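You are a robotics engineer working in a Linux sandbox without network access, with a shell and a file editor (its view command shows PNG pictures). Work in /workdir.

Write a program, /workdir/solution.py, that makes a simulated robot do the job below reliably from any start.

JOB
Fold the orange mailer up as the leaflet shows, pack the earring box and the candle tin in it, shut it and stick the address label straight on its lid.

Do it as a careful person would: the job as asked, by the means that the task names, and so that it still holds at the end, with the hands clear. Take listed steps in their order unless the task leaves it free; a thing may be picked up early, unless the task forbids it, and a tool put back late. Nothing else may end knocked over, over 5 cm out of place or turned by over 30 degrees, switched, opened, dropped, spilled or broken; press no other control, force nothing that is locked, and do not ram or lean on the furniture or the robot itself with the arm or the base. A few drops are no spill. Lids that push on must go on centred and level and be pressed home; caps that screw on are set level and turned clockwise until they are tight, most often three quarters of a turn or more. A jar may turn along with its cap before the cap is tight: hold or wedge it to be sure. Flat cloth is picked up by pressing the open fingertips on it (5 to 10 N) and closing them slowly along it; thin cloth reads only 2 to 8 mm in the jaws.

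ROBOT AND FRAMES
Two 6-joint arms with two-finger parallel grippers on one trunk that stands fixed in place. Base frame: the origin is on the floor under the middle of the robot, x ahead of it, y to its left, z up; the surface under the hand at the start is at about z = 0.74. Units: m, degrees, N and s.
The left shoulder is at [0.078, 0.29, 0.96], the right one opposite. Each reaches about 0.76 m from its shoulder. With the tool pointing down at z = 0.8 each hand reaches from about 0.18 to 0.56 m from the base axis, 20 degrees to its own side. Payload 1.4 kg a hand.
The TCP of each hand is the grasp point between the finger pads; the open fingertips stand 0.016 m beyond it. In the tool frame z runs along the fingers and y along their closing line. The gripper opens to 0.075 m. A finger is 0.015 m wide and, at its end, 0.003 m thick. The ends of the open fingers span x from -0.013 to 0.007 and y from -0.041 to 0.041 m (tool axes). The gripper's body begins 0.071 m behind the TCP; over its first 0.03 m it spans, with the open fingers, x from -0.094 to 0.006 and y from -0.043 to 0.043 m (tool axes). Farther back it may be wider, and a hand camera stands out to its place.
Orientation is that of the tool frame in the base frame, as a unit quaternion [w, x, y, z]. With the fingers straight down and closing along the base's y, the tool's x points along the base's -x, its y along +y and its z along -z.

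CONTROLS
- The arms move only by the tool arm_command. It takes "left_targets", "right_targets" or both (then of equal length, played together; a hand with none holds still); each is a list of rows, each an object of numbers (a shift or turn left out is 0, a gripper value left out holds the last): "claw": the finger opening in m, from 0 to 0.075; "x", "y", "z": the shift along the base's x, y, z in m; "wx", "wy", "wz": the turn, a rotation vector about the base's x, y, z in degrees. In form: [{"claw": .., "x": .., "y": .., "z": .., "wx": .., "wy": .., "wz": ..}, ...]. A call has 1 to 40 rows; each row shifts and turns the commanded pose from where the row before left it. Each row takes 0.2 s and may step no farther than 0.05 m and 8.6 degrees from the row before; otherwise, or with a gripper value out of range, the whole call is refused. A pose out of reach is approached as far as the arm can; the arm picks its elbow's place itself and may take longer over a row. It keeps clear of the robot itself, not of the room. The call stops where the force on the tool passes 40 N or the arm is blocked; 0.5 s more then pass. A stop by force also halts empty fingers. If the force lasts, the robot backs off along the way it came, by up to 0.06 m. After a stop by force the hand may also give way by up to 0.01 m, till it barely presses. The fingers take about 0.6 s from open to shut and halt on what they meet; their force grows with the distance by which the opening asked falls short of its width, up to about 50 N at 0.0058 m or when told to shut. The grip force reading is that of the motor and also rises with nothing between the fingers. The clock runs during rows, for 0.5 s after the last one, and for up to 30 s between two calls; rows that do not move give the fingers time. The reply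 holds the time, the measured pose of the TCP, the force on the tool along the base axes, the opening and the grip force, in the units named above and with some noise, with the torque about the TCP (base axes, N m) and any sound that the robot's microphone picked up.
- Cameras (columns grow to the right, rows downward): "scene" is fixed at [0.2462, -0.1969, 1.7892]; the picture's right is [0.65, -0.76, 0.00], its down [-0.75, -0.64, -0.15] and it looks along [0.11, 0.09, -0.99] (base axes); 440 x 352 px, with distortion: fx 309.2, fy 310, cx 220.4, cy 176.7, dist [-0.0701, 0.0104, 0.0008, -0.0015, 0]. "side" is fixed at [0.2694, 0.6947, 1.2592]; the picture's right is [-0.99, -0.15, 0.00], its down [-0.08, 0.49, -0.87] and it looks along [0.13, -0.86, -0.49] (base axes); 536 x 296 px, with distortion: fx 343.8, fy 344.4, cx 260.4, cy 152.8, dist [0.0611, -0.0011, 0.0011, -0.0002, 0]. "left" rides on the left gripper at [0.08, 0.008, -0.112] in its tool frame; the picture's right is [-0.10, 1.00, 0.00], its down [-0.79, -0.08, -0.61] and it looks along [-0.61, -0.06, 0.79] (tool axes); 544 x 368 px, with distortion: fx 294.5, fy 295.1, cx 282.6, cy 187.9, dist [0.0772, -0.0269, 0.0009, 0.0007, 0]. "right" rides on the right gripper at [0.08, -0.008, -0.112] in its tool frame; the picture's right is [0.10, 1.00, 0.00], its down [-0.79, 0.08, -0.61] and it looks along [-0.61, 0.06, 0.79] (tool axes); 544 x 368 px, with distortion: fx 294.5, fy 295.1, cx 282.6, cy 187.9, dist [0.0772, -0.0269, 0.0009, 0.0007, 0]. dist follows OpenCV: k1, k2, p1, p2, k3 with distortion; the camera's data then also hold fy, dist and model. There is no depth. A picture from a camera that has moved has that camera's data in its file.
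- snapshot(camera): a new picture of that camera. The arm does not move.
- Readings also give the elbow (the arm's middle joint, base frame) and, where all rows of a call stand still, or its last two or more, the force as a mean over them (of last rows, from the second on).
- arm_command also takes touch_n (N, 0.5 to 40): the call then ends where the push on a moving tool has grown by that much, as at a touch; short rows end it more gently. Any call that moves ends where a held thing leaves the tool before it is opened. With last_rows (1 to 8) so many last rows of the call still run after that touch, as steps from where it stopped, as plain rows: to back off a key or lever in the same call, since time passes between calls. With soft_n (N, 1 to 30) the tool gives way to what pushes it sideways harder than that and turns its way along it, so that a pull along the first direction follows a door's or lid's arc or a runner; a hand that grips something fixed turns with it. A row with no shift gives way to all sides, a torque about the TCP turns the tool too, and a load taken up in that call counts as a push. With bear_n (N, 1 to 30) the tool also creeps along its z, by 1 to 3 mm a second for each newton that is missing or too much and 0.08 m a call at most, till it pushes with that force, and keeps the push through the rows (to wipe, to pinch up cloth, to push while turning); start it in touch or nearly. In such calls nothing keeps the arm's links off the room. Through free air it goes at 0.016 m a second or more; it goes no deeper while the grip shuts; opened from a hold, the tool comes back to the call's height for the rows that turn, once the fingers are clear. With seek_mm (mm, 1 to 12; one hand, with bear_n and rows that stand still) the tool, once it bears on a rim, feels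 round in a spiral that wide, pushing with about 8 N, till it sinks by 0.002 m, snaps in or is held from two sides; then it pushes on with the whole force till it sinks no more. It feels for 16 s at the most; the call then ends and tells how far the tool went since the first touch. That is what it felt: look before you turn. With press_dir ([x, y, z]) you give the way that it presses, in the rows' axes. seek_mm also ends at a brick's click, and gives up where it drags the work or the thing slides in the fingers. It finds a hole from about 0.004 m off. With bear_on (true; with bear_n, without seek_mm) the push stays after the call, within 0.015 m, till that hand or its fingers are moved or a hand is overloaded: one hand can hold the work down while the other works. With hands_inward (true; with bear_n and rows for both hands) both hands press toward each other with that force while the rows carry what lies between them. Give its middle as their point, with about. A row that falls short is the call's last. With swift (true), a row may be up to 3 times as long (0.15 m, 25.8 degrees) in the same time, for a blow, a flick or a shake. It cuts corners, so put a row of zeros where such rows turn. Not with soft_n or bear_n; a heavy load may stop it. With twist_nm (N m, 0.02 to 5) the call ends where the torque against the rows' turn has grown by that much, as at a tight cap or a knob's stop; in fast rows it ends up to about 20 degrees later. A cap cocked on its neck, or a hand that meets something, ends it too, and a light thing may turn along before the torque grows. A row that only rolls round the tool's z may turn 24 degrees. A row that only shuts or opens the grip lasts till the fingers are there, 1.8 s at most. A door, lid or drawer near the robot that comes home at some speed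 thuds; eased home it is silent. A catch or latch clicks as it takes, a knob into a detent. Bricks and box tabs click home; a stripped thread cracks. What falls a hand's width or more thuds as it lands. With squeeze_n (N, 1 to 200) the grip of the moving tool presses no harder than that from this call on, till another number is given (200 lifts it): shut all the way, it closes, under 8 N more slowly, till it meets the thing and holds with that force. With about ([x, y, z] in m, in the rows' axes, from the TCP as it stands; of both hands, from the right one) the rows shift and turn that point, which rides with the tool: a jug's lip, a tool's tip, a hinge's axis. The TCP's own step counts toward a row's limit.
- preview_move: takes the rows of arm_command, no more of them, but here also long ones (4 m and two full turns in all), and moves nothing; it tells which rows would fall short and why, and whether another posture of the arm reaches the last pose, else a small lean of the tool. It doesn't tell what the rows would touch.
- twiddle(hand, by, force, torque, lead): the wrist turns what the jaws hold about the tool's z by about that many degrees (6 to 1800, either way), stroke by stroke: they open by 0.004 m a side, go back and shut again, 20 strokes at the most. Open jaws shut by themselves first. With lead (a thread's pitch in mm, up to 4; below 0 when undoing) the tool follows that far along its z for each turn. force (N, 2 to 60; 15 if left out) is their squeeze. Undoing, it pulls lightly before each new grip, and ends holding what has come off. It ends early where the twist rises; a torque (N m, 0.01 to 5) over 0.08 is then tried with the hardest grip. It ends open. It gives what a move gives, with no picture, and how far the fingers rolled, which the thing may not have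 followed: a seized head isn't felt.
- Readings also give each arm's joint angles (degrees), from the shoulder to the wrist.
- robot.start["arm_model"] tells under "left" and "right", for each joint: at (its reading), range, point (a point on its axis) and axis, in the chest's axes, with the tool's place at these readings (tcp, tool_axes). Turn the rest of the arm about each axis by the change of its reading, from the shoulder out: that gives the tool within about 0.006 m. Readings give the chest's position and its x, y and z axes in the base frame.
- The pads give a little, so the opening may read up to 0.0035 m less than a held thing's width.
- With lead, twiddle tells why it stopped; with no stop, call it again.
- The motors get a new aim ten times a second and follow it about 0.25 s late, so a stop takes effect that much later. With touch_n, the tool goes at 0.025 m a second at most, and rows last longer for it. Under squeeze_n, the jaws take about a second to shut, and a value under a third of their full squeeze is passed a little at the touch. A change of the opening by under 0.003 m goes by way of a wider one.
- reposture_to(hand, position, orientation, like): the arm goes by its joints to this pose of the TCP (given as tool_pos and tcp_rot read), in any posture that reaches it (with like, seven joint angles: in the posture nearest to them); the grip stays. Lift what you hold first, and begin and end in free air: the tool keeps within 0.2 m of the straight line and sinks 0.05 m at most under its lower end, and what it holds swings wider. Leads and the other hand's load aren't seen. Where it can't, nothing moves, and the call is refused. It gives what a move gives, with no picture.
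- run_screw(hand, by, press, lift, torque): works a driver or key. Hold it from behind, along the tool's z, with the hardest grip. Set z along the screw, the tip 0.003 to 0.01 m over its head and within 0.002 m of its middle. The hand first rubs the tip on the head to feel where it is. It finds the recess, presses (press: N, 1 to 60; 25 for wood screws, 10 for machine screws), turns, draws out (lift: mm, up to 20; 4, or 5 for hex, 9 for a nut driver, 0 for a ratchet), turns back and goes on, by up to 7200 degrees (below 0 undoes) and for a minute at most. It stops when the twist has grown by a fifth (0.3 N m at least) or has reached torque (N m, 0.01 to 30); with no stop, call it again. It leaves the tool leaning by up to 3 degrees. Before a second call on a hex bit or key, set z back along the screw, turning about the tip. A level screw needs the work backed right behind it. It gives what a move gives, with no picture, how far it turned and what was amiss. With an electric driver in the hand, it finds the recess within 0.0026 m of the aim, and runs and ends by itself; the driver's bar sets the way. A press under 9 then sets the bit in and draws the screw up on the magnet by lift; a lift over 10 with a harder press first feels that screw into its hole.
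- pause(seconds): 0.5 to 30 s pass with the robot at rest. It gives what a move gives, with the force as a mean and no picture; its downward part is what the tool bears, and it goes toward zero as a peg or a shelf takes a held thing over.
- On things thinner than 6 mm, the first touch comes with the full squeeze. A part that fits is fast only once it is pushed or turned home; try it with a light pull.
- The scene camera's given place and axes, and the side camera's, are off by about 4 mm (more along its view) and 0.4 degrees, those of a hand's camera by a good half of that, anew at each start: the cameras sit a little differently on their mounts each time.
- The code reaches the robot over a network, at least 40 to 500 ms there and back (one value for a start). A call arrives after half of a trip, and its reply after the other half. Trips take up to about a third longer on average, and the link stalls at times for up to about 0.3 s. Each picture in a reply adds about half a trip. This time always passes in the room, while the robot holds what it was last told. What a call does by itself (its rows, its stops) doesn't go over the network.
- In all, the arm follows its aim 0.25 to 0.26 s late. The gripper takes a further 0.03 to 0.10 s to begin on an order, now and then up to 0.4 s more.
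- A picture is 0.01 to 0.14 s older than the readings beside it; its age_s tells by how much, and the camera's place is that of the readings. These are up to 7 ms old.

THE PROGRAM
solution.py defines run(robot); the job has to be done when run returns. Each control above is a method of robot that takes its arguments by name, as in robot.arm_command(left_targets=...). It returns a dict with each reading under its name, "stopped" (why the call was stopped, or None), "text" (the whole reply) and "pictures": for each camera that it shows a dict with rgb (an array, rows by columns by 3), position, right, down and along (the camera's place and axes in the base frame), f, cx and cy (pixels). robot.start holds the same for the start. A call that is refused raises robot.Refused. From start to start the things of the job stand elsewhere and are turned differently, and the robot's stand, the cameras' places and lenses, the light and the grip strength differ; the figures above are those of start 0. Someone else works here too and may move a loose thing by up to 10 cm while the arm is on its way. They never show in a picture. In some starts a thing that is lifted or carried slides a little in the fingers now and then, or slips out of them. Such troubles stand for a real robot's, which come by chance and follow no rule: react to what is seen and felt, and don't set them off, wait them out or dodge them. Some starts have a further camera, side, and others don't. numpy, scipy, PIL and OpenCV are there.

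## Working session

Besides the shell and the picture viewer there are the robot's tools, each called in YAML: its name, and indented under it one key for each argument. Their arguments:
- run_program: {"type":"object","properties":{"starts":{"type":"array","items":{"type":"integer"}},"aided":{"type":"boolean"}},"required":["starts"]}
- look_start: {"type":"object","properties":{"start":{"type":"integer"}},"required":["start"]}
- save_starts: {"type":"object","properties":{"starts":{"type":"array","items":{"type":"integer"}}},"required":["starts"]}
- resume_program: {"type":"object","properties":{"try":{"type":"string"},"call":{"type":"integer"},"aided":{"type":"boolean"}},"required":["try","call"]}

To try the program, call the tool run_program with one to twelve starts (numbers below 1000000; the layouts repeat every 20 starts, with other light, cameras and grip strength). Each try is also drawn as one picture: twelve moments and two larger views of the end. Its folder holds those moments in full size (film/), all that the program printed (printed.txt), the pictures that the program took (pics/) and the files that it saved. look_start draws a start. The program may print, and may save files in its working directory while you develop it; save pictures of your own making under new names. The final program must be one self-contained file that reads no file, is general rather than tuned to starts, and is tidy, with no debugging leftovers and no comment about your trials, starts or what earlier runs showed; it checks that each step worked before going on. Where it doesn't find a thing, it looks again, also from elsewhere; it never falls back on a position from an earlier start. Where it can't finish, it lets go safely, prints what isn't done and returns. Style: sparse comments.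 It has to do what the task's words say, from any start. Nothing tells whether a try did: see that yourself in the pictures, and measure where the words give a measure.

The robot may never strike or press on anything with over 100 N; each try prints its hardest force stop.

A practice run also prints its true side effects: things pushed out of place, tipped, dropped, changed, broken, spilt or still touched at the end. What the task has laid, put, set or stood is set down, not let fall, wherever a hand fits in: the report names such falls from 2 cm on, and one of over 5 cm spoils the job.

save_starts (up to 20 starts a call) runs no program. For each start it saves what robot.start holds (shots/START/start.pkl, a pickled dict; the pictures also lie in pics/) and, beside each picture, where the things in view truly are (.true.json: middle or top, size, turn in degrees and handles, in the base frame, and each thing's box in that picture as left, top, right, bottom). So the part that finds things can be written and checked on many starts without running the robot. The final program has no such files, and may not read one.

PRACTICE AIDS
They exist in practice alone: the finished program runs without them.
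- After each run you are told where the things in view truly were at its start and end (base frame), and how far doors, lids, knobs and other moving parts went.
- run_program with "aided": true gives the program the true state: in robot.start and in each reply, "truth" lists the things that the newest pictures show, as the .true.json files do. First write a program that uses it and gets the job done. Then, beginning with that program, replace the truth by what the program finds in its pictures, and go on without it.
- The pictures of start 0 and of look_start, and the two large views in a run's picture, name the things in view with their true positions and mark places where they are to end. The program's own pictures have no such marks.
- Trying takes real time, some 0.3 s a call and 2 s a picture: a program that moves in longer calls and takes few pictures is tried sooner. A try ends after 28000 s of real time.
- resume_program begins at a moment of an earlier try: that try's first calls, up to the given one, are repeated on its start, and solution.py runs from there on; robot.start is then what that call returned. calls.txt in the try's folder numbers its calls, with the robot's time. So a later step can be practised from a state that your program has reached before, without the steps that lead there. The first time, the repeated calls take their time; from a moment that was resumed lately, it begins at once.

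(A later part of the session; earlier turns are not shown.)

```bash
cd /workdir && sed -n 296,366p src/task.py; cat src/plan.py
```

```text
            push = np.clip(self.needed(way), 6, 12) if e else push
            # a flap that is bent too far would not bind on the front wall
            R, t = place(pose_of(self.state))
            y, z = ((self.arms[hand].tip() - t) @ R)[1:] - (53, 162)
            if self.tape is None and heading((z, -y)) > 113:
                break
        self.wait(15)
        self.do([crank(a) for a in np.linspace(e - 11, 70, 3)] + [crank(70).but(tip=(120, 0, 200), speed=150)], [hold])
        self.expect(flap=79)
        self.do(other=[hold.but(claw=30)], hold=2)
        self.do(other=[hold.back(105, claw=30, speed=120)])
        self.grips = {}

    def fold_wing(self):
        """Cranks a lid wing round with the fingertip near its outer edge; the lid sways with the push."""
        def crank(e, push=0):
            way = np.clip(e - 8, -4, 62)
            x, y = polar(39, -e) + polar(np.interp(e - way, (0, 50, 95), (8, 6, 1)), 90 - e)
            y += np.interp(e, (0, 20, 80, 135), (rest, 47, 47, 58)) if push and start < 40 else rest
            return Way((72 + x, y, np.interp(e, (100, 160), (112, 106))), lean(-way, *polar(55, -way)), 2, 0,
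                       (*polar(push, -90 - e), 0), 80)

        hold = self.hold_front(36)
        rest, start = 51.5 + 115 / np.tan(np.radians(self.state['back'] + self.state['lid'] / 2)), self.angle('wing_') - 22
        self.go(crank(start).by(28, 10, 14))
        self.do([crank(start)], settle=True)
        push = 5.5
        for e in (0, 20, 40, 60, 80, 100, 120, 140, 160):
            if e > start + 12:
                self.do([crank(e - 10, push * (e > 0)), crank(e, push)])
                push = np.clip(0.92 * self.needed(crank(e, push)), 4, 8) if e > start + 32 else push
        prop = self.s > 0 or self.state['wing+'] < 101
        if prop:
            # one wing has to lean in far enough to prop the tuck flap while the lid is shut
            self.do([crank(166, push + 1.2), crank(172, push + 2.8)])
        self.wait(15)
        self.do([crank(130), crank(100), crank(70), crank(70).but(tip=(135, -25, 130), speed=150)])
        self.expect(wing_=103 if prop else 97, back=85)
        self.leave_front(*hold)

    def shut_lid(self):
        """Swings the lid down with its corner in the V of the open fingers, which keeps the flap bent in."""
        def vee(angle, reach, claw, force=(0, 0), roll=0, speed=60):
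            y, z = hinge + polar(100 - reach, 90 + angle) + polar(1.5, angle)
            return Way((0, y, z), rx(roll) @ tilt(90, 30), claw, -1, (0, *force), speed)

        (hand, holder), top = self.roles(), WALL_TOP.mirrored()
        self.go(other=top.by(z=45))
        self.confirm(holder)
        self.do(other=[top.by(z=10, speed=80)], settle=True)
        self.grips[holder] = pose_of(self.state)
        self.press_down(top, (0, 0, -15))
        hinge, start = (51.5, 1.5) + polar(57.8, self.state['back']), self.state['back'] + self.state['lid'] - 90
        corner = vee(start, 10, 36).by(y=11)
        self.go(corner.by(25, 20, 62))
        self.confirm(holder)
        self.do([corner.by(y=2, z=38, speed=100), corner.by(y=1, z=26, speed=80)], settle=True)
        self.do([corner.by(z=1, force=(0, 0, -2), speed=40), corner.by(y=-2, z=-3, force=(0, 0, -5), speed=40)])
        swing = ((0, 16, (-0.5, -7), 0), (12, 20, (0.5, -7.5), 0), (25, 23, (2, -6.5), 0), (40, 26, (2.3, -5), 10),
                 (52, 26, (2.3, -4.2), 22), (60, 26, (2.3, -3.7), 30), (68, 26, (2, -3.2), 36))
        for way in [vee(a, reach, 26, force, roll) for a, reach, force, roll in swing if a >= min(start, 68)]:
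            self.do([way])
            lag = (self.arms[hand].tip(-self.s) - self.placed(hand, way).tip) @ rz(self.state['yaw'])
            if self.tape is None and lag[1] + lag[2] > 36:
                raise Trouble('the lid does not follow the fingers')
        self.expect(lid=165 - self.state['back'], flap=100, **{'wing+': 90, 'wing-': 90})
        self.do([vee(70, 26, 50, (0, -4), 25)], hold=1)
        self.look(holder, before=dict(self.state, flap=70), loose=('lid',))
        if self.state['flap'] < 82:
            raise Trouble('the tuck flap has not gone in')
        self.do(other=[top.but(speed=60), top.by(x=-25, z=35)])
from hands import *

# ---------------------------------------------------------------- making room for a step

AMPLE, ENOUGH = 30, 14
POSES = np.array(list(product(range(300, 541, 20), range(-220, 221, 20), range(-40, 41, 10))), float)
DETOURS = np.array(list(product(range(-120, 121, 15), range(-120, 121, 15), [0])), float)
PINS = [(x, y, 3) for x, y in [(0, 235), (0, 150), (0, 60)] + symmetric([(60, -85), (170, 0), (85, 0), (60, 80), (85, 165)])]
PITCHES = (10, 22, 34, 41, 47)
WALL_TOP = Way((77.5, -8, 60), tilt(0, 10, 40), 2)
WORKPLACE = np.array([(400, 0, 150), (400, 110, 110), (400, -110, 110), (520, 70, 75), (520, -70, 75)])
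SLIM = np.r_[np.tile([0, 4, 8, 8, 8, 8, 8, 14, 14, 14, 14], 2), [9] * 12, [3] * 8, 16, 4, 4, 2, [-3] * 8]


class Planner(Hands):
    """Rehearses a step without moving, finds where the mailer has to stand for it, and takes it there."""

    def rehearse(self, s, *stages, state=None):
        """The moments of these stages in the mailer's frame (waypoints, edges, panels), and the state they leave."""
        kept = self.state, self.s, self.grips
        self.state, self.s, self.grips, moments = posed(state or self.state, (0, 0, 0)), s, {}, []
        for stage in stages:
            self.tape, ways = [{'card': shape(self.state)}], {}
            stage()
            for entry in self.tape:
                if 'card' in entry:
                    panels = stack(panel_boxes(entry['card']))
                    moments.append(({}, rim_of(entry['card'])[0][::5], panels))
                else:
                    ways = {**ways, **entry}
                    moments.append((ways, None, panels))
        outcome, self.tape = posed(self.state, pose_of(kept[0])), None
        self.state, self.s, self.grips = kept
        return moments, outcome

    def margins(self, moment, R, t):
        """How far the moment stays from each limit with the mailer in this place."""
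        ways, rim, panels = moment
        if not ways:
            points = rim @ R.T + t
            yield min(self.room.gaps(points).min(), points[:, 0].min() - 140, t[0] - self.room.front - 20)
        postures = []
        for hand, way in ways.items():
            arm = self.arms[hand]
            q, room = arm.inverse(R @ way.p + t, R @ way.R, False)
            yield 2 * room
            pushed = q + arm.give(q, R @ way.force) if way.force.any() else q
            if pushed is not q:
                yield 2 * min((pushed - LIMITS[:, 0]).min(), (LIMITS[:, 1] - pushed).min())
            if way.force[2] < -2:
                yield 2 * ((R @ way.tip + t)[0] - self.room.front)
            centres, radii = arm.body(q, way.claw)
            links = centres[-LINKS:], radii[-LINKS:]
            yield min(self.room.gaps(centres, radii).min(), gap((centres, radii), TRUNK_BOXES),
                      (links[0][:, 2] - links[1]).min()) + 6
            yield gap(((links[0] - t) @ R, links[1]), panels) + 16
            yield folded(pushed, arm.sg)
            # the robot guards itself by its commanded postures
            postures.append([spheres(joints, arm.sg, way.claw) for joints in (q, pushed)[:1 + (pushed is not q)]])
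            yield min(gap(body, TRUNK_BOXES) for body in postures[-1]) - 4
        for pair in product(*postures) if len(ways) == 2 else ():
            yield apart(*[(centres, radii - SLIM) for centres, radii in pair]) + 5

    def leeway(self, moments, pose, floor=-np.inf):
        """The least margin of all moments; the search ends once it is down to the floor."""
        R, t, least = *place(pose), AMPLE
        for k, moment in enumerate(moments):
            for margin in self.margins(moment, R, t):
                least = min(least, margin)
                if least <= floor:
                    moments.insert(0, moments.pop(k))
                    return least
        return least

    def best_pose(self, moments, yaw):
        here, poses = pose_of(self.state), POSES + [0, 0, yaw]
        costs = (0.015 * norm(poses[:, :2] - here[:2]) + 0.03 * np.abs(wrap(poses[:, 2] - here[2]))
                 + 0.05 * norm(POSES[:, :2] - (400, 20)) + 0.12 * np.abs(POSES[:, 2]))
        best = -60, here
        for k in np.argsort(costs):
            if AMPLE - costs[k] > best[0]:
                score = self.leeway(moments, poses[k], best[0] + costs[k]) - costs[k]
                best = (score, poses[k]) if score > best[0] + 1e-6 else best
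        return best

    def arrange(self, stages, plans):
        """Picks one of the plans (side, usual yaw) and clears the way for the stages."""
        tapes = [self.rehearse(s, *stages)[0] for s, _ in plans]
        choice, target = None, None
        for stroke in range(7):
            here = pose_of(self.state)
            now = [self.leeway(moments, here) for moments in tapes]
            if max(now) >= ENOUGH or stroke == 6 or max(now) > 2 and self.state['lid'] > 40:
                break
            if choice is None:
                found = [self.best_pose(moments, yaw) for moments, (_, yaw) in zip(tapes, plans)]
                choice = np.argmax([score for score, _ in found])
                target = found[choice][1]
            nearly = stroke and max(now) > 3 and offset(self.state, posed(self.state, target)) < 16
            if nearly or max(now) >= 0.7 * self.leeway(tapes[choice], target) - 1 - stroke:
                break
            path = self.glide(target)
            self.make_room([(tapes[choice], target)] + [(self.rehearse(1, self.expect)[0], pose) for pose in path])
            if not self.shove(path):
                break
        if max(now) < -4:
            raise Trouble('the mailer cannot be brought within reach')
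        self.make_room([(tapes[np.argmax(now)], here)])
        self.s = plans[np.argmax(now)][0]

    def glide(self, target):
        """A smooth chain of poses to the target that keeps the mailer off the things around it."""
        here, rim = pose_of(self.state), rim_of(shape(posed(self.state, (0, 0, 0))))[0][::7]
        change = np.r_[target[:2] - here[:2], wrap(target[2] - here[2])]
        count = int(max(norm(change[:2]) / 25, abs(change[2]) / 8)) + 1
        costs, paths = np.zeros(1), here[None, None]
        for k in range(1, count + 1):
            poses = here + change * k / count + (DETOURS if k < count else np.zeros((1, 3)))
            points = rim @ rz(poses[0, 2]).T + poses[:, None] * [1, 1, 0]
            gaps = np.min([self.room.gaps(points.reshape(-1, 3)).reshape(len(poses), -1).min(1),
                           points[..., 0].min(1) - 130, poses[:, 0] - self.room.front - 30], 0)
            total = costs[:, None] + norm(paths[:, -1, None, :2] - poses[:, :2]) ** 2 + 30 * np.maximum(25 - gaps, 0) ** 2
            costs, paths = total.min(0), np.concatenate([paths[total.argmin(0)], poses[:, None]], 1)
        return paths[0]

    # ------------------------------------------------ moving the mailer

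    def front_ways(self, end, pitch):
        """The hold on the front wall near one of its ends, and the open hand over it, clear of side wall and tuck flap."""
        z, slant = 32 if self.packed else 19, np.tan(np.radians(pitch))
        hold = Way((end * min(44, 64 - (66 - z) * slant), -52, z), tilt(90 * end, pitch), 0, speed=60)
        overhung = self.state['flap'] > 30
        return hold, Way((hold.tip[0] + 25 * end * slant, -52, 80), rx(14 * overhung) @ hold.R, 46 - 12 * overhung, speed=60)

    def take_front(self, end=-1, pitch=24):
        """The other hand pinches the front wall. Returns its waypoint."""
        (hold, over), hand = self.front_ways(end, pitch), self.roles()[1]
        slope = np.tan(np.radians(90 - self.state['front'])) * (self.state['front'] < 80)
        self.go(other=over.by(y=-36 * slope))
        self.confirm()
        self.do(other=[over.but(tip=hold.tip + (0, -33 * slope, 14), speed=80),
                       over.but(tip=hold.tip + (0, -30 * slope, 0))], settle=True)
        self.grips[hand] = pose_of(self.state)
        if self.state['flap'] > 30:
            self.do(other=[hold.but(claw=28)], hold=1)
        self.do(other=[hold], hold=3)
        self.pinched(hand, 'front wall')
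        self.expect(front=89)
        return hold, over

    def leave_front(self, hold, over):
        over = over.but(claw=over.claw - 8)
        self.do(other=[hold, hold.by(y=-5, claw=over.claw)], hold=2)
        self.do(other=[over.but(tip=hold.tip + (0, -6, 14)), over.by(y=-8, z=5, speed=120)])
        self.grips = {}
        self.expect(front=88 if max(self.state['top+'], self.state['top-']) > 60 else 68)

    def take_flat(self, right, left):
        """Both hands press a closed fingertip on the blank or on the side walls."""
        self.go(right.by(z=50), left.by(z=50))
        self.confirm()
        self.do([right.by(z=12)], [left.by(z=12)])
        self.confirm()
        self.do(*[[pin.but(speed=30), pin.but(force=(0, 0, -5), speed=40)] for pin in (right, left)])

    def handles(self, pose):
        """The ways to get hold of the mailer: side, merit and the stage that does it."""
        if self.state['lid'] > 15 and self.locked:
            tops = [WALL_TOP.but(R=lean(az, 32, y)) for az in (-40, 0, 40) for y in (-30, -5)]
            return [(1, 0, partial(self.take_flat, right, left.mirrored())) for right in tops for left in tops]
        if not self.state['on_back']:
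            return [(s, 0, partial(self.take_front, end, pitch)) for s in (1, -1) for end in (-1, 1) for pitch in (8, 24, 36)]

        def pin(hand, spot):
            reach = (place(pose)[0] @ spot + place(pose)[1] - SHOULDER * [1, SIDE[hand], 1])[:2]
            return Way(spot, tilt(heading(reach) - 90 - pose[2], np.clip(0.17 * (norm(reach) - 360), 10, 40)), 2)

        pins = [spot for spot in PINS if self.state['back'] < 12 or spot[1] > 140]
        return [(1, min(norm(np.subtract(a, b)), 260) / 20, partial(self.take_flat, pin('right', a), pin('left', b)))
                for a in pins for b in pins if norm(np.subtract(a, b)) > (160 if len(pins) > 5 else 100)]

    def shove(self, path):
        """Moves the mailer as far along the path as one hold allows. Returns whether there was a hold."""
        best = 1, -np.inf, None
        for s, merit, take in self.handles(path[len(path) // 2]):
            moments = self.rehearse(s, take)[0]
            holding = [m for m in moments if m[0]][-1:]
            least, count = self.leeway([m for m in moments if m[0]], path[0], 2), 1
            floor = min(least - 1, 16) if len(holding[0][0]) > 1 else 2
            while least > 2 and count < len(path) and (margin := self.leeway(holding, path[count], 2)) > floor:
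                least, count = min(least, margin), count + 1
            if (count, merit + least) > best[:2] and count > 1:
                best = count, merit + least, (s, take, holding[0][0])
        if not best[2]:
            return False
        self.s, take, ways = best[2]
        if len(ways) < 2:
            self.park(self.roles()[0])
        hold, path = take(), path[:best[0]]
        paths = {hand: [way.moved(*place(pose)).but(speed=70) for pose in path] for hand, way in ways.items()}
        for hand, row in paths.items():
            for a, b in zip(row, row[1:]):
                b.force = ways[hand].force - 0.5 * ways[hand].force[2] * (b.tip - a.tip) / max(norm(b.tip - a.tip), 5)
        self.play_ways({hand: row[1:] for hand, row in paths.items()})
        self.state = posed(self.state, path[-1])
        if hold:
            self.grips = {self.roles()[1]: path[-1]}
            self.leave_front(*hold)
        else:
            self.play_ways({hand: [row[-1].but(speed=40), row[-1].by(z=50, speed=150)] for hand, row in paths.items()})
        self.inspect()
        return True

    # ------------------------------------------------ moving the goods

    def swept(self, uses):
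        """Places (x, y, radius) that the card and the hands pass low over the table."""
        places = []
        for moments, pose in uses:
            R, t = place(pose)
            for ways, rim, _ in moments:
                bodies = [self.arms[h].body(self.arms[h].inverse(R @ w.p + t, R @ w.R, False)[0], w.claw)
                          for h, w in ways.items()]
                for centres, radii in bodies or [(rim @ R.T + t, np.zeros(len(rim)))]:
                    places.append(np.c_[centres[:, :2], radii][centres[:, 2] - radii < 35])
        return np.vstack(places)

    def make_room(self, uses):
        """Sets aside those goods that lie where the mailer or the hands will pass."""
        places = np.vstack([self.swept(uses), WORKPLACE[:len(WORKPLACE) * (self.state['back'] < 5)]])
        for name in GOODS:
            if name in self.things and (norm(places[:, :2] - self.things[name][:2]) - places[:, 2]).min() < 48:
                self.set_aside(name, places)

    def ease(self, hand, way, name):
        """The margin of a grip on one of the goods and of the approach to it."""
        arm, clear, least = self.arms[hand], self.clearance(name), AMPLE
        for w in (way, way.by(z=38), way.back(80)):
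            q, room = arm.inverse(w.p, w.R, False)
            least = min(least, 2 * room, clear(arm.body(q, w.claw)) + 6 if room > 1 else -99)
        return least

    def grips_on(self, name, pitches, lengthwise=False):
        """The grips on one of the goods, the easiest first: margin, hand, waypoint and the width between the fingers."""
        x, y, yaw = self.things[name]
        across = [(yaw - 90, 40), (yaw + 90, 40)] + [(yaw, 56), (yaw + 180, 56)] * lengthwise
        options = []
        for hand, pitch, (az, width) in product(HANDS, pitches, product(range(-180, 180, 15), [47]) if name == TIN else across):
            way = Way((x, y, 5), tilt(az, pitch), min(width + 25, 75))
            twist = abs(wrap(az + 90 - heading(way.tip - SHOULDER * [1, SIDE[hand], 1])))
            effort = 0.04 * twist + 0.1 * abs(pitch - 20) + 6 * (hand == 'right') + 4 * (width > 50)
            options.append((self.ease(hand, way, name) - effort, hand, way, width))
        return sorted(options, key=lambda option: -option[0])

    def pick(self, name, hand, way, width):
        """Takes hold of one of the goods, after a last look from just above it."""
        arm, known = self.arms[hand], self.things[name]
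        self.fly({hand: way.back(80)})
        self.wait(0.5)
        found = find(self.view(hand), name, norm(GRID[..., :2] - known[:2]) < 25)
        spin = wrap(2 * (found[0][2] - known[2])) / 2 if found and name == BOX else 0
        if found and found[1] > 0.8 and norm(found[0][:2] - known[:2]) < 20 and abs(spin) < 15:
            way = way.but(tip=(*found[0][:2], way.tip[2]), R=rz(spin) @ way.R)
        elif norm(self.missed[:2] - known[:2]) > 9:
            # where a new search has found it again, the search is trusted
            self.missed = known
            raise Moved(f'the {name} is not where it was')
        way = way.by(*5 * way.R[:2, 2])
        self.play_ways({hand: [way.back(28, speed=120)]}, settle=True)
        self.play_ways({hand: [way.back(8, speed=50), way.but(speed=20)]}, firm=True)
        self.play_ways({hand: [way.but(claw=0)]}, hold=5, squeeze_n=20, firm=True)
        if abs(arm.opening + 1 - width) > 5:
            raise Trouble(f'the {name} is not between the fingers')
        arm.load = dict(ahead=8, radius=30, width=arm.opening)
        del self.things[name]
        self.play_ways({hand: [way.by(z=38, claw=0, speed=100)]})

    def put(self, name, hand, way):
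        """Sets down what the hand carries at this waypoint."""
        arm = self.arms[hand]
        self.play_ways({hand: [way.by(z=20, claw=0, speed=120)]}, settle=True)
        if arm.dropped():
            raise Trouble(f'the {name} has slipped out')
        self.play_ways({hand: [way.but(claw=0, force=(0, 0, -2), speed=30)]}, firm=True)
        way, arm.load = way.but(claw=arm.opening + 9), None
        self.play_ways({hand: [way]}, hold=3)
        self.play_ways({hand: [way.by(z=25, speed=80), way.back(40, speed=120).by(z=55)]}, squeeze_n=200)

    def spot_for(self, name, hand, way, width, places):
        """A waypoint at which the hand can leave one of the goods clear of these places and easy to take again."""
        taken = np.vstack([places, WORKPLACE, self.swept([(self.rehearse(1, self.expect)[0], pose_of(self.state))])]
                          + [(*self.things[n][:2], 45) for n in GOODS if n != name and n in self.things])
        cells = GRID[::6, ::6][cv2.erode(self.room.bare.astype(np.uint8), disc(15))[::6, ::6] > 0]
        cells = cells[(cells[:, 0] > self.room.front + 45) & (norm(cells[:, :2] - SHOULDER[:2] * [1, SIDE[hand]]) < 620)]
        gaps = (norm(cells[:, None, :2] - taken[:, :2]) - taken[:, 2]).min(1)
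        cells, gaps = cells[gaps >= 52], gaps[gaps >= 52]
        for wanted, cell in product((27, 12), cells[np.argsort(norm(cells - [430, 400, 0]) - 6 * np.minimum(gaps, 85))]):
            az = heading(cell - SHOULDER * [1, SIDE[hand], 1]) - 90
            lengthwise = 45 * (width > 50)
            there = way.but(tip=cell + [0, 0, 5], R=rz(az + lengthwise - heading(way.R[:, 1]) + 180) @ way.R)
            if min(self.ease(hand, w, name) for w in (there, there.but(R=tilt(az - lengthwise, 25)))) > wanted:
                return there, np.r_[cell[:2], az - lengthwise + 90]
        return None

    def set_aside(self, name, places):
        for _ in range(4):
            try:
                for margin, hand, way, width in self.grips_on(name, PITCHES, True)[:8]:
                    if margin > -15 and (spot := self.spot_for(name, hand, way, width, places)):
                        break
                else:
                    return
                self.pick(name, hand, way, width)
                self.fly({hand: spot[0].by(z=38, claw=0)}, 12)
                self.put(name, hand, spot[0])
                self.things[name] = spot[1]
                return
            except Trouble as trouble:
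                self.recover(trouble)
                self.seek(name)
        raise Trouble(f'the {name} could not be set aside')

    def fetch(self, name, wanted):
        """Brings one of the goods nearer if it is hard to take, and first moves the mailer where that bars the way."""
        def margin(pose):
            kept, self.state = self.state, posed(self.state, pose)
            best, self.state = self.grips_on(name, PITCHES, True)[0][0], kept
            return min(best, 15) - 0.03 * norm(pose - here)

        for _ in range(3):
            here = pose_of(self.state)
            if self.grips_on(name, (25,))[0][0] >= wanted:
                return
            if margin(here) > -10:
                break
            target = max([np.array([400, y, here[2]]) for y in (0, -70, 70, -140, 140)], key=margin)
            if margin(target) < margin(here) + 5 or not self.shove(self.glide(target)):
                break
        self.set_aside(name, np.zeros((0, 3)))
```

```bash
cd /workdir && cat src/hands.py
```

```text
from vision import *

# ---------------------------------------------------------------- moving and looking round the mailer

PARK = {h: Way((165, SIDE[h] * 230, 225), tilt(-90, 10), 40) for h in HANDS}
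FLAT = dict({name: 0.0 for name in NAMES[1:]}, x=420, y=0, yaw=0, on_back=True)
SURVEY = {'left': [(420, 320, 0), (560, 220, 0), (330, 420, 0), (330, 150, 0), (560, 420, 0), (450, 0, 0)],
          'right': [(450, -300, 40), (570, -280, 40), (330, -300, 40), (450, -120, 40)]}
AIMS = np.array([tilt(*a) for a in np.random.default_rng(0).uniform((-220, -35, -45), (40, 40, 45), (4000, 3))])


class Moved(Trouble):
    pass


def offset(a, b):
    """How far apart two states place the mailer."""
    return np.hypot(np.hypot(a['x'] - b['x'], a['y'] - b['y']), 2 * wrap(a['yaw'] - b['yaw']))


class Hands(Rig):
    """Waypoints are given in the mailer's frame for the right hand at work; with s = -1 they are mirrored."""

    def __init__(self, robot):
        super().__init__(robot)
        self.state, self.things, self.s = dict(FLAT), {}, 1
        self.room = self.scene = self.tape = self.doubt = self.alarm = None
        self.grips, self.packed, self.locked, self.missed = {}, {}, set(), np.zeros(3)

    # ------------------------------------------------ moves

    def roles(self):
        """The working hand and the other one."""
        return HANDS[::-self.s]

    def placed(self, hand, way):
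        """A hand that holds the mailer keeps to the pose at which it took it."""
        return (way if self.s > 0 else way.mirrored()).moved(*place(self.grips.get(hand, pose_of(self.state))))

    def clearance(self, taking=None):
        """A measure of a body's distance from all that stands about, except from goods being taken and their table."""
        boxes = TRUNK + [box for state in (self.state, self.doubt) if state for box in panel_boxes(shape(state))]
        boxes += [(rz(pose[2]), np.array([*pose[:2], 9]), np.array([28, 24, 9])) for n, pose in self.things.items()
                  if n in GOODS and n != taking]
        solids = stack(boxes)

        def clear(body):
            (x, y, z), radii = body[0].T, body[1]
            around = self.room.gaps(body[0]) if self.room else np.min([z - 80, 600 + 0.45 * z - x, y + 410], 0)
            return min(gap(body, solids), (np.minimum(around, z + 30 * bool(taking)) - radii).min())
        return clear

    def fly(self, goals, margin=20):
        """Free travel to waypoints in the world; a hand that is in the way is parked first."""
        clear = self.clearance()
        for hand in goals:
            arm = self.arms[hand]
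            out = Way(arm.tip(), arm.forward(arm.q)[1], arm.claw, speed=120).back(40)
            q, room = arm.inverse(out.p, out.R)
            if room > 3 and not arm.lost and clear(arm.body()) < min(8, clear(arm.body(q)) - 8):
                self.play_ways({hand: [out]})
        ends = {h: self.arms[h].laden(self.arms[h].inverse(w.p, w.R)[0], w.claw) for h, w in goals.items()}
        leader = next(iter(goals))
        other = HANDS[leader == 'left']
        busy = other in self.grips or self.arms[other].load
        if not busy and apart(ends[leader], self.arms[other].body()) < (15 if other in goals else 40):
            self.travel({other: PARK[other].but(claw=self.arms[other].claw)}, clear, margin)
        self.travel(goals, clear, margin)

    def park(self, *hands):
        if self.tape is None:
            self.fly({h: PARK[h].by(x=40, z=50, claw=0) if self.arms[h].load else PARK[h] for h in hands})

    def play_ways(self, paths, settle=False, firm=False, **options):
        """With firm, the hand is meant to press hard and a stop by force is no trouble."""
        stop = self.move(paths, **options)
        if stop and not (firm and 'force' in stop):
            raise Trouble(f'a move was stopped: {stop}')
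        if settle:
            free = {h: ways[-1] for h, ways in paths.items() if h not in self.grips and not ways[-1].force.any()}
            if any(norm(self.arms[h].tip(way.finger) - way.tip) > 15 for h, way in free.items()):
                raise Moved('a hand has met something on its way')
            self.settle(*free)

    def go(self, work=None, other=None):
        if self.tape is not None:
            return self.do(work and [work], other and [other])
        self.fly({h: self.placed(h, w) for h, w in zip(self.roles()[::-1], (other, work)) if w})

    def do(self, work=None, other=None, **options):
        paths = {h: [self.placed(h, w) for w in ways] for h, ways in zip(self.roles(), (work, other)) if ways}
        if self.tape is None:
            return self.play_ways(paths, **options)
        for leg in range(max(map(len, paths.values()))):
            self.tape.append({h: ways[min(leg, len(ways) - 1)] for h, ways in paths.items()})

    def pinched(self, hand, what):
        if self.tape is None and self.arms[hand].opening < 1:
            raise Trouble(f'the {what} is not between the fingers')

    def recover(self, trouble):
        """Backs the hands out along their fingers, the one that holds the mailer last, after setting down what they carry."""
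        print(trouble)
        order = sorted(HANDS, key=lambda hand: hand in self.grips)
        self.tape, self.grips, clear = None, {}, self.clearance()
        for hand in order:
            arm = self.arms[hand]
            try:
                if arm.lost:
                    self.anchor(arm)
                here = Way(arm.tip(), arm.forward(arm.q)[1], arm.claw, speed=60)
                if arm.load and not arm.load['width']:
                    # the label would cling to an opened finger, so it is kept
                    self.move({hand: [here.by(z=max(110 - here.tip[2], 10))]})
                    continue
                if arm.load and not arm.dropped():
                    self.move({hand: [here.but(tip=(*here.tip[:2], 4), speed=25)]}, touch_n=8)
                    here = here.but(tip=arm.tip())
                elif clear(arm.body()) > 15 and not arm.push.any():
                    arm.load = None
                    continue
                arm.load, here = None, here.but(claw=min(arm.opening + 26, 75) if arm.opening > 4 or arm.claw < 1 else arm.claw)
                self.move({hand: [here]}, hold=3)
                self.move({hand: [here.back(25).by(z=np.clip(80 - here.tip[2], 15, 60)),
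                                  here.back(40).by(z=max(95 - here.tip[2], 20))]}, squeeze_n=200)
            except Trouble as further:
                print(further)

    def wait(self, seconds):
        if self.tape is None:
            self.call('pause', seconds=seconds)

    def expect(self, **angles):
        """Notes the creases' new angles; a name that ends in _ means the working hand's side."""
        self.state = {**self.state, **{self.crease(n): a for n, a in angles.items()}}
        if self.tape is not None:
            self.tape.append({'card': shape(self.state)})

    def crease(self, name):
        return name[:-1].replace('_', ' ') + '-+'[self.s > 0] if name.endswith('_') else name

    def angle(self, name):
        return self.state[self.crease(name)]

    # ------------------------------------------------ pictures

    def view(self, camera, slack=None):
        picture = self.call('snapshot', camera=camera)['pictures'][camera]
        bodies = [a.body(claw=a.opening) for a in self.arms.values()]
        if camera == 'scene':
            return View(picture, *(self.scene or camera_of(picture)), bodies, slack or (0.5, 0.03))
        arm = self.arms[camera]
        return View(picture, *arm.camera(joints_of(arm, picture), arm.drag), bodies, slack or (0.7, 0.12))

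    def vantages(self, hand, target, distances, other, ray=None, margin=45):
        """Free poses from which the hand's camera sees the target, those that look along the ray first."""
        arm, clear = self.arms[hand], self.clearance()
        rays = AIMS @ arm.lens[1] @ [0, -0.17, 0.985]
        order = np.argsort(-rays @ ray) if ray is not None else np.arange(len(rays))
        for k in order[rays[order, 2] < (-0.5 if ray is None else max(-0.5, ray[2]))][:1500]:
            eye = target - np.interp(k % 7, (0, 6), distances) * rays[k]
            way = Way(eye - AIMS[k] @ (arm.lens[0] - TIP), AIMS[k], 75)
            q, room = arm.inverse(way.p, way.R, False)
            if room > 8:
                body = arm.body(q, 75)
                sight = np.linspace(eye, target, 12)[:-3], np.zeros(9)
                if min(clear(body), apart(body, other), folded(q, arm.sg) + 20) > margin and apart(sight, other) > 10:
                    yield way, q

    def watch(self, distances=(260, 360), **aims):
        """Points the hands' cameras along (target, ray). Returns the hands that got there."""
        goals = {}
        for hand, (target, ray) in aims.items():
            arm, other = self.arms[hand], self.arms[HANDS[hand == 'left']]
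            if arm.load:
                continue
            there = goals.get(other.name, PARK[other.name] if other.name in aims else None)
            body = other.body(other.inverse(there.p, there.R)[0], 75) if there else other.body()
            options = list(islice(self.vantages(hand, np.array(target, float), distances, body, np.array(ray)), 6))
            if options:
                goals[hand] = min(options, key=lambda option: norm(option[1] - arm.q))[0]
        if goals:
            self.fly(goals)
            self.wait(0.5)
        return list(goals)

    def sweep(self, hand):
        """The fixed camera's view, then the hand's views of its part of the table."""
        yield self.view('scene')
        for spot in SURVEY[hand]:
            if self.watch((330, 420), **{hand: (spot, (0.3, 0, -1))}):
                yield self.view(hand)

    def hinges(self):
        """The creases that can still move."""
        fast = [n + '-+'[s > 0] for s in self.locked for n in ('outer', 'top', 'inner', 'front ear', 'back ear')]
        return [n for n in NAMES[1:] if n not in fast]

    def judge(self, views, state, loose):
        """Fits a guess of the state. Returns its score, the state and the share of the edges that were found."""
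        slack = {n: 14 if n in loose else 4 if state[n] > 3 else 0.7 for n in self.hinges()}
        views = [copy.copy(v) for v in views]
        state = fit(views, state, dict(x=12, y=12, yaw=6), (22, 16, 11))[0]
        state, evidence = fit(views, state, dict(slack, x=8, y=8, yaw=4), (12, 8, 5, 3, 2))
        found, sought = sum(evidence['found'].values()), sum(evidence['sought'].values())
        if state['lid'] > 60 and any(shows_goods(view, state) for view in views):
            found = 0
        return found - 0.6 * (sought - found) + match(views, state) / 100, state, found / (sought + 30)

    def look(self, *hands, before=None, loose=()):
        """Measures the mailer. Creases that should have changed since the state before may have stayed behind."""
        if self.tape is not None:
            return
        views, before = [self.view(camera) for camera in ('scene',) + hands], before or self.state
        changed = [n for n in self.hinges() if abs(self.state[n] - before[n]) > 14]
        standing = bool(self.state['back'] > 30 and self.state['lid'] < 40)
        loose = changed + [self.crease(n) for n in loose] + ['back'] * standing
        groups = [changed] * (len(changed) > 1) + [[n] for n in changed]
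        changes = [{'back': self.state['back'] + sway} for sway in (-12, 12) if standing]
        changes += [{n: before[n] for n in self.hinges() + ['x', 'y', 'yaw', 'on_back']}] * bool(changed)
        changes += [{n: before[n] + share * (self.state[n] - before[n]) for n in group}
                    for group in groups for share in (0, 0.5, 1)]

        def weigh(*guesses):
            best = max((self.judge(views, guess, loose) for guess in guesses), key=first)
            best = max(best, self.judge(views, best[1], loose), key=first) if changed else best
            for change in changes:
                if any(abs(best[1][n] - change[n]) > 6 for n in change if n in PANELS):
                    rival = self.judge(views, {**best[1], **change}, loose)
                    best = rival if rival[0] > best[0] + 12 else best
            return best

        best = weigh(self.state)
        guesses = [self.state] + [before] * bool(changed) + [dict(self.state, on_back=not self.state['on_back'])] * standing
        for view in views:
            if best[2] < 0.55 or norm(pose_of(best[1])[:2] - pose_of(self.state)[:2]) > 25 and view is views[0]:
                found = [find_mailer(view, guess, guess['yaw'] + np.arange(-60, 61, 6)) for guess in guesses]
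                best = max(best, weigh(*filter(None, found)), key=first) if any(found) else best
        if best[2] < 0.4:
            raise Trouble('the mailer does not look as it should')
        self.state, self.doubt = best[1], None

    def inspect(self, before=None):
        """Looks at the mailer from both sides. Where that fails, it is sought from above and looked at from elsewhere."""
        for ahead, inward in ((0.3, 0.6), (0.6, 0.3), (0, 0.4)):
            self.doubt = before
            middle = place(pose_of(self.state))[1] + [0, 0, 30]
            try:
                return self.look(*self.watch(**{h: (middle, (ahead, -inward * SIDE[h], -0.75)) for h in HANDS}), before=before)
            except Trouble as trouble:
                self.recover(trouble)
            self.park(*HANDS)
            view = self.view('scene')
            flags = (False, True) if self.state['back'] > 30 else (True,)
            guesses = [find_mailer(view, dict(self.state, on_back=flag), range(-180, 180, 6)) for flag in flags]
            self.state = max(filter(None, guesses), key=lambda guess: self.judge([view], guess, ())[0], default=self.state)
        raise Trouble('the mailer has been lost from sight')

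    def confirm(self, *hands):
        """Makes sure that the mailer is still in its place. With a hand's view, its new measures are kept."""
        if self.tape is not None:
            return
        known = self.state
        try:
            self.look(*hands)
        except Trouble:
            # a mailer that the fixed camera finds nowhere lies hidden under the hands
            if hands:
                raise
        moved = offset(self.state, known) > 15
        # an alarm that a closer look has proved false is not raised again
        if moved and not (self.alarm and offset(self.alarm, known) < 7):
            self.alarm = known
            raise Moved('the mailer has been moved')
        self.state = self.state if hands and not moved else known

    # ------------------------------------------------ survey

    def locate_blank(self):
        for view in self.sweep('left'):
            state = find_mailer(view, FLAT, range(-180, 180, 5))
            if state:
                return fit([view], state, dict(x=20, y=20, yaw=10))[0]
        raise Trouble('the flat mailer is nowhere to be seen')

    def sights(self, hand):
        """Fits the hand's camera to the blank from widely different postures."""
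        arm, other, (R, t) = self.arms[hand], self.arms[HANDS[hand == 'left']], place(pose_of(self.state))
        ways, joints = zip(*islice(self.vantages(hand, t + R @ [0, 40, 0], (250, 400), other.body()), 120))
        distance, order = norm(np.array(joints)[:, None] - np.array(joints)), []
        while len(order) < min(10, len(ways)):
            order.append(distance[order].min(0).argmax() if order else distance.sum(0).argmin())
        found = []
        for k in sorted(order[:6], key=lambda k: joints[k][5]) + order[6:]:
            self.fly({hand: ways[k]}, 35)
            self.wait(0.5)
            view = self.view(hand, (25, 5))
            evidence = fit([view], self.state, {}, (30, 22, 15, 10, 6, 4, 2.5, 2, 2))[1]
            if sum(evidence['found'].values()) > max(90, 0.7 * sum(evidence['sought'].values())):
                found.append((arm, arm.q.copy(), arm.drag.copy(), view, weight_of(evidence)))
            if len(found) == 6:
                break
        return found

    def survey(self):
        """Calibrates the arms and the fixed camera on the flat blank, and maps the table."""
        self.fly(PARK, 35)
        self.state = self.locate_blank()
        for _ in range(3):
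            fixed, sights, seen = [self.view('scene', (5, 0.4))], [], self.state
            self.room = Room(fixed, [], seen, {})
            for hand in HANDS:
                sights.append(self.sights(hand))
                fixed.append(self.view('scene'))
                self.fly({hand: PARK[hand]}, 35)
            self.state = self.locate_blank()
            if norm(pose_of(self.state)[:2] - pose_of(seen)[:2]) < 4 and min(map(len, sights)) >= 3:
                pose, misfit = calibrate(list(self.arms.values()), sights[0] + sights[1], pose_of(seen))
                if misfit < 2:
                    break
        else:
            raise Trouble('the cameras could not be calibrated on the mailer')
        self.state = posed(seen, pose)
        fit(fixed[:1], self.state, {}, (22, 15, 8, 4, 2.5, 2))
        self.scene = fixed[0].p, fixed[0].R
        for view in fixed:
            view.p, view.R = self.scene
        others = [self.view(h) for h in self.watch((330, 420), **{h: (SURVEY[h][0], (0.3, 0, -1)) for h in HANDS})]
        fixed.append(self.view('scene'))
        self.room = Room(fixed, others, self.state, {})
        for name in GOODS + (LABEL,):
            self.seek(name, fixed[:2] + others)
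        self.room = Room(fixed, others, self.state, self.things)

    def seek(self, name, views=()):
        """Finds a thing on the table, in the given views or else in new ones."""
        allowed = (GRID[..., 0] > self.room.front) & (GRID[..., 0] < 780) & (GRID[..., 1] > self.room.right)
        allowed &= (self.room.low < 30) | (self.room.tall < 30) if name == LABEL else GRID[..., 1] < 620
        found = [f for f in (find(view, name, allowed) for view in views) if f]
        fresh = self.sweep(HANDS[name == LABEL])
        while not found or max(f[1] for f in found) < 1.15:
            view = next(fresh, None)
            if view is None:
                break
            found += filter(None, [find(view, name, allowed)])
        if not found:
            raise Trouble(f'the {name} is nowhere to be seen')
        self.things[name] = max(found, key=second)[0]
```

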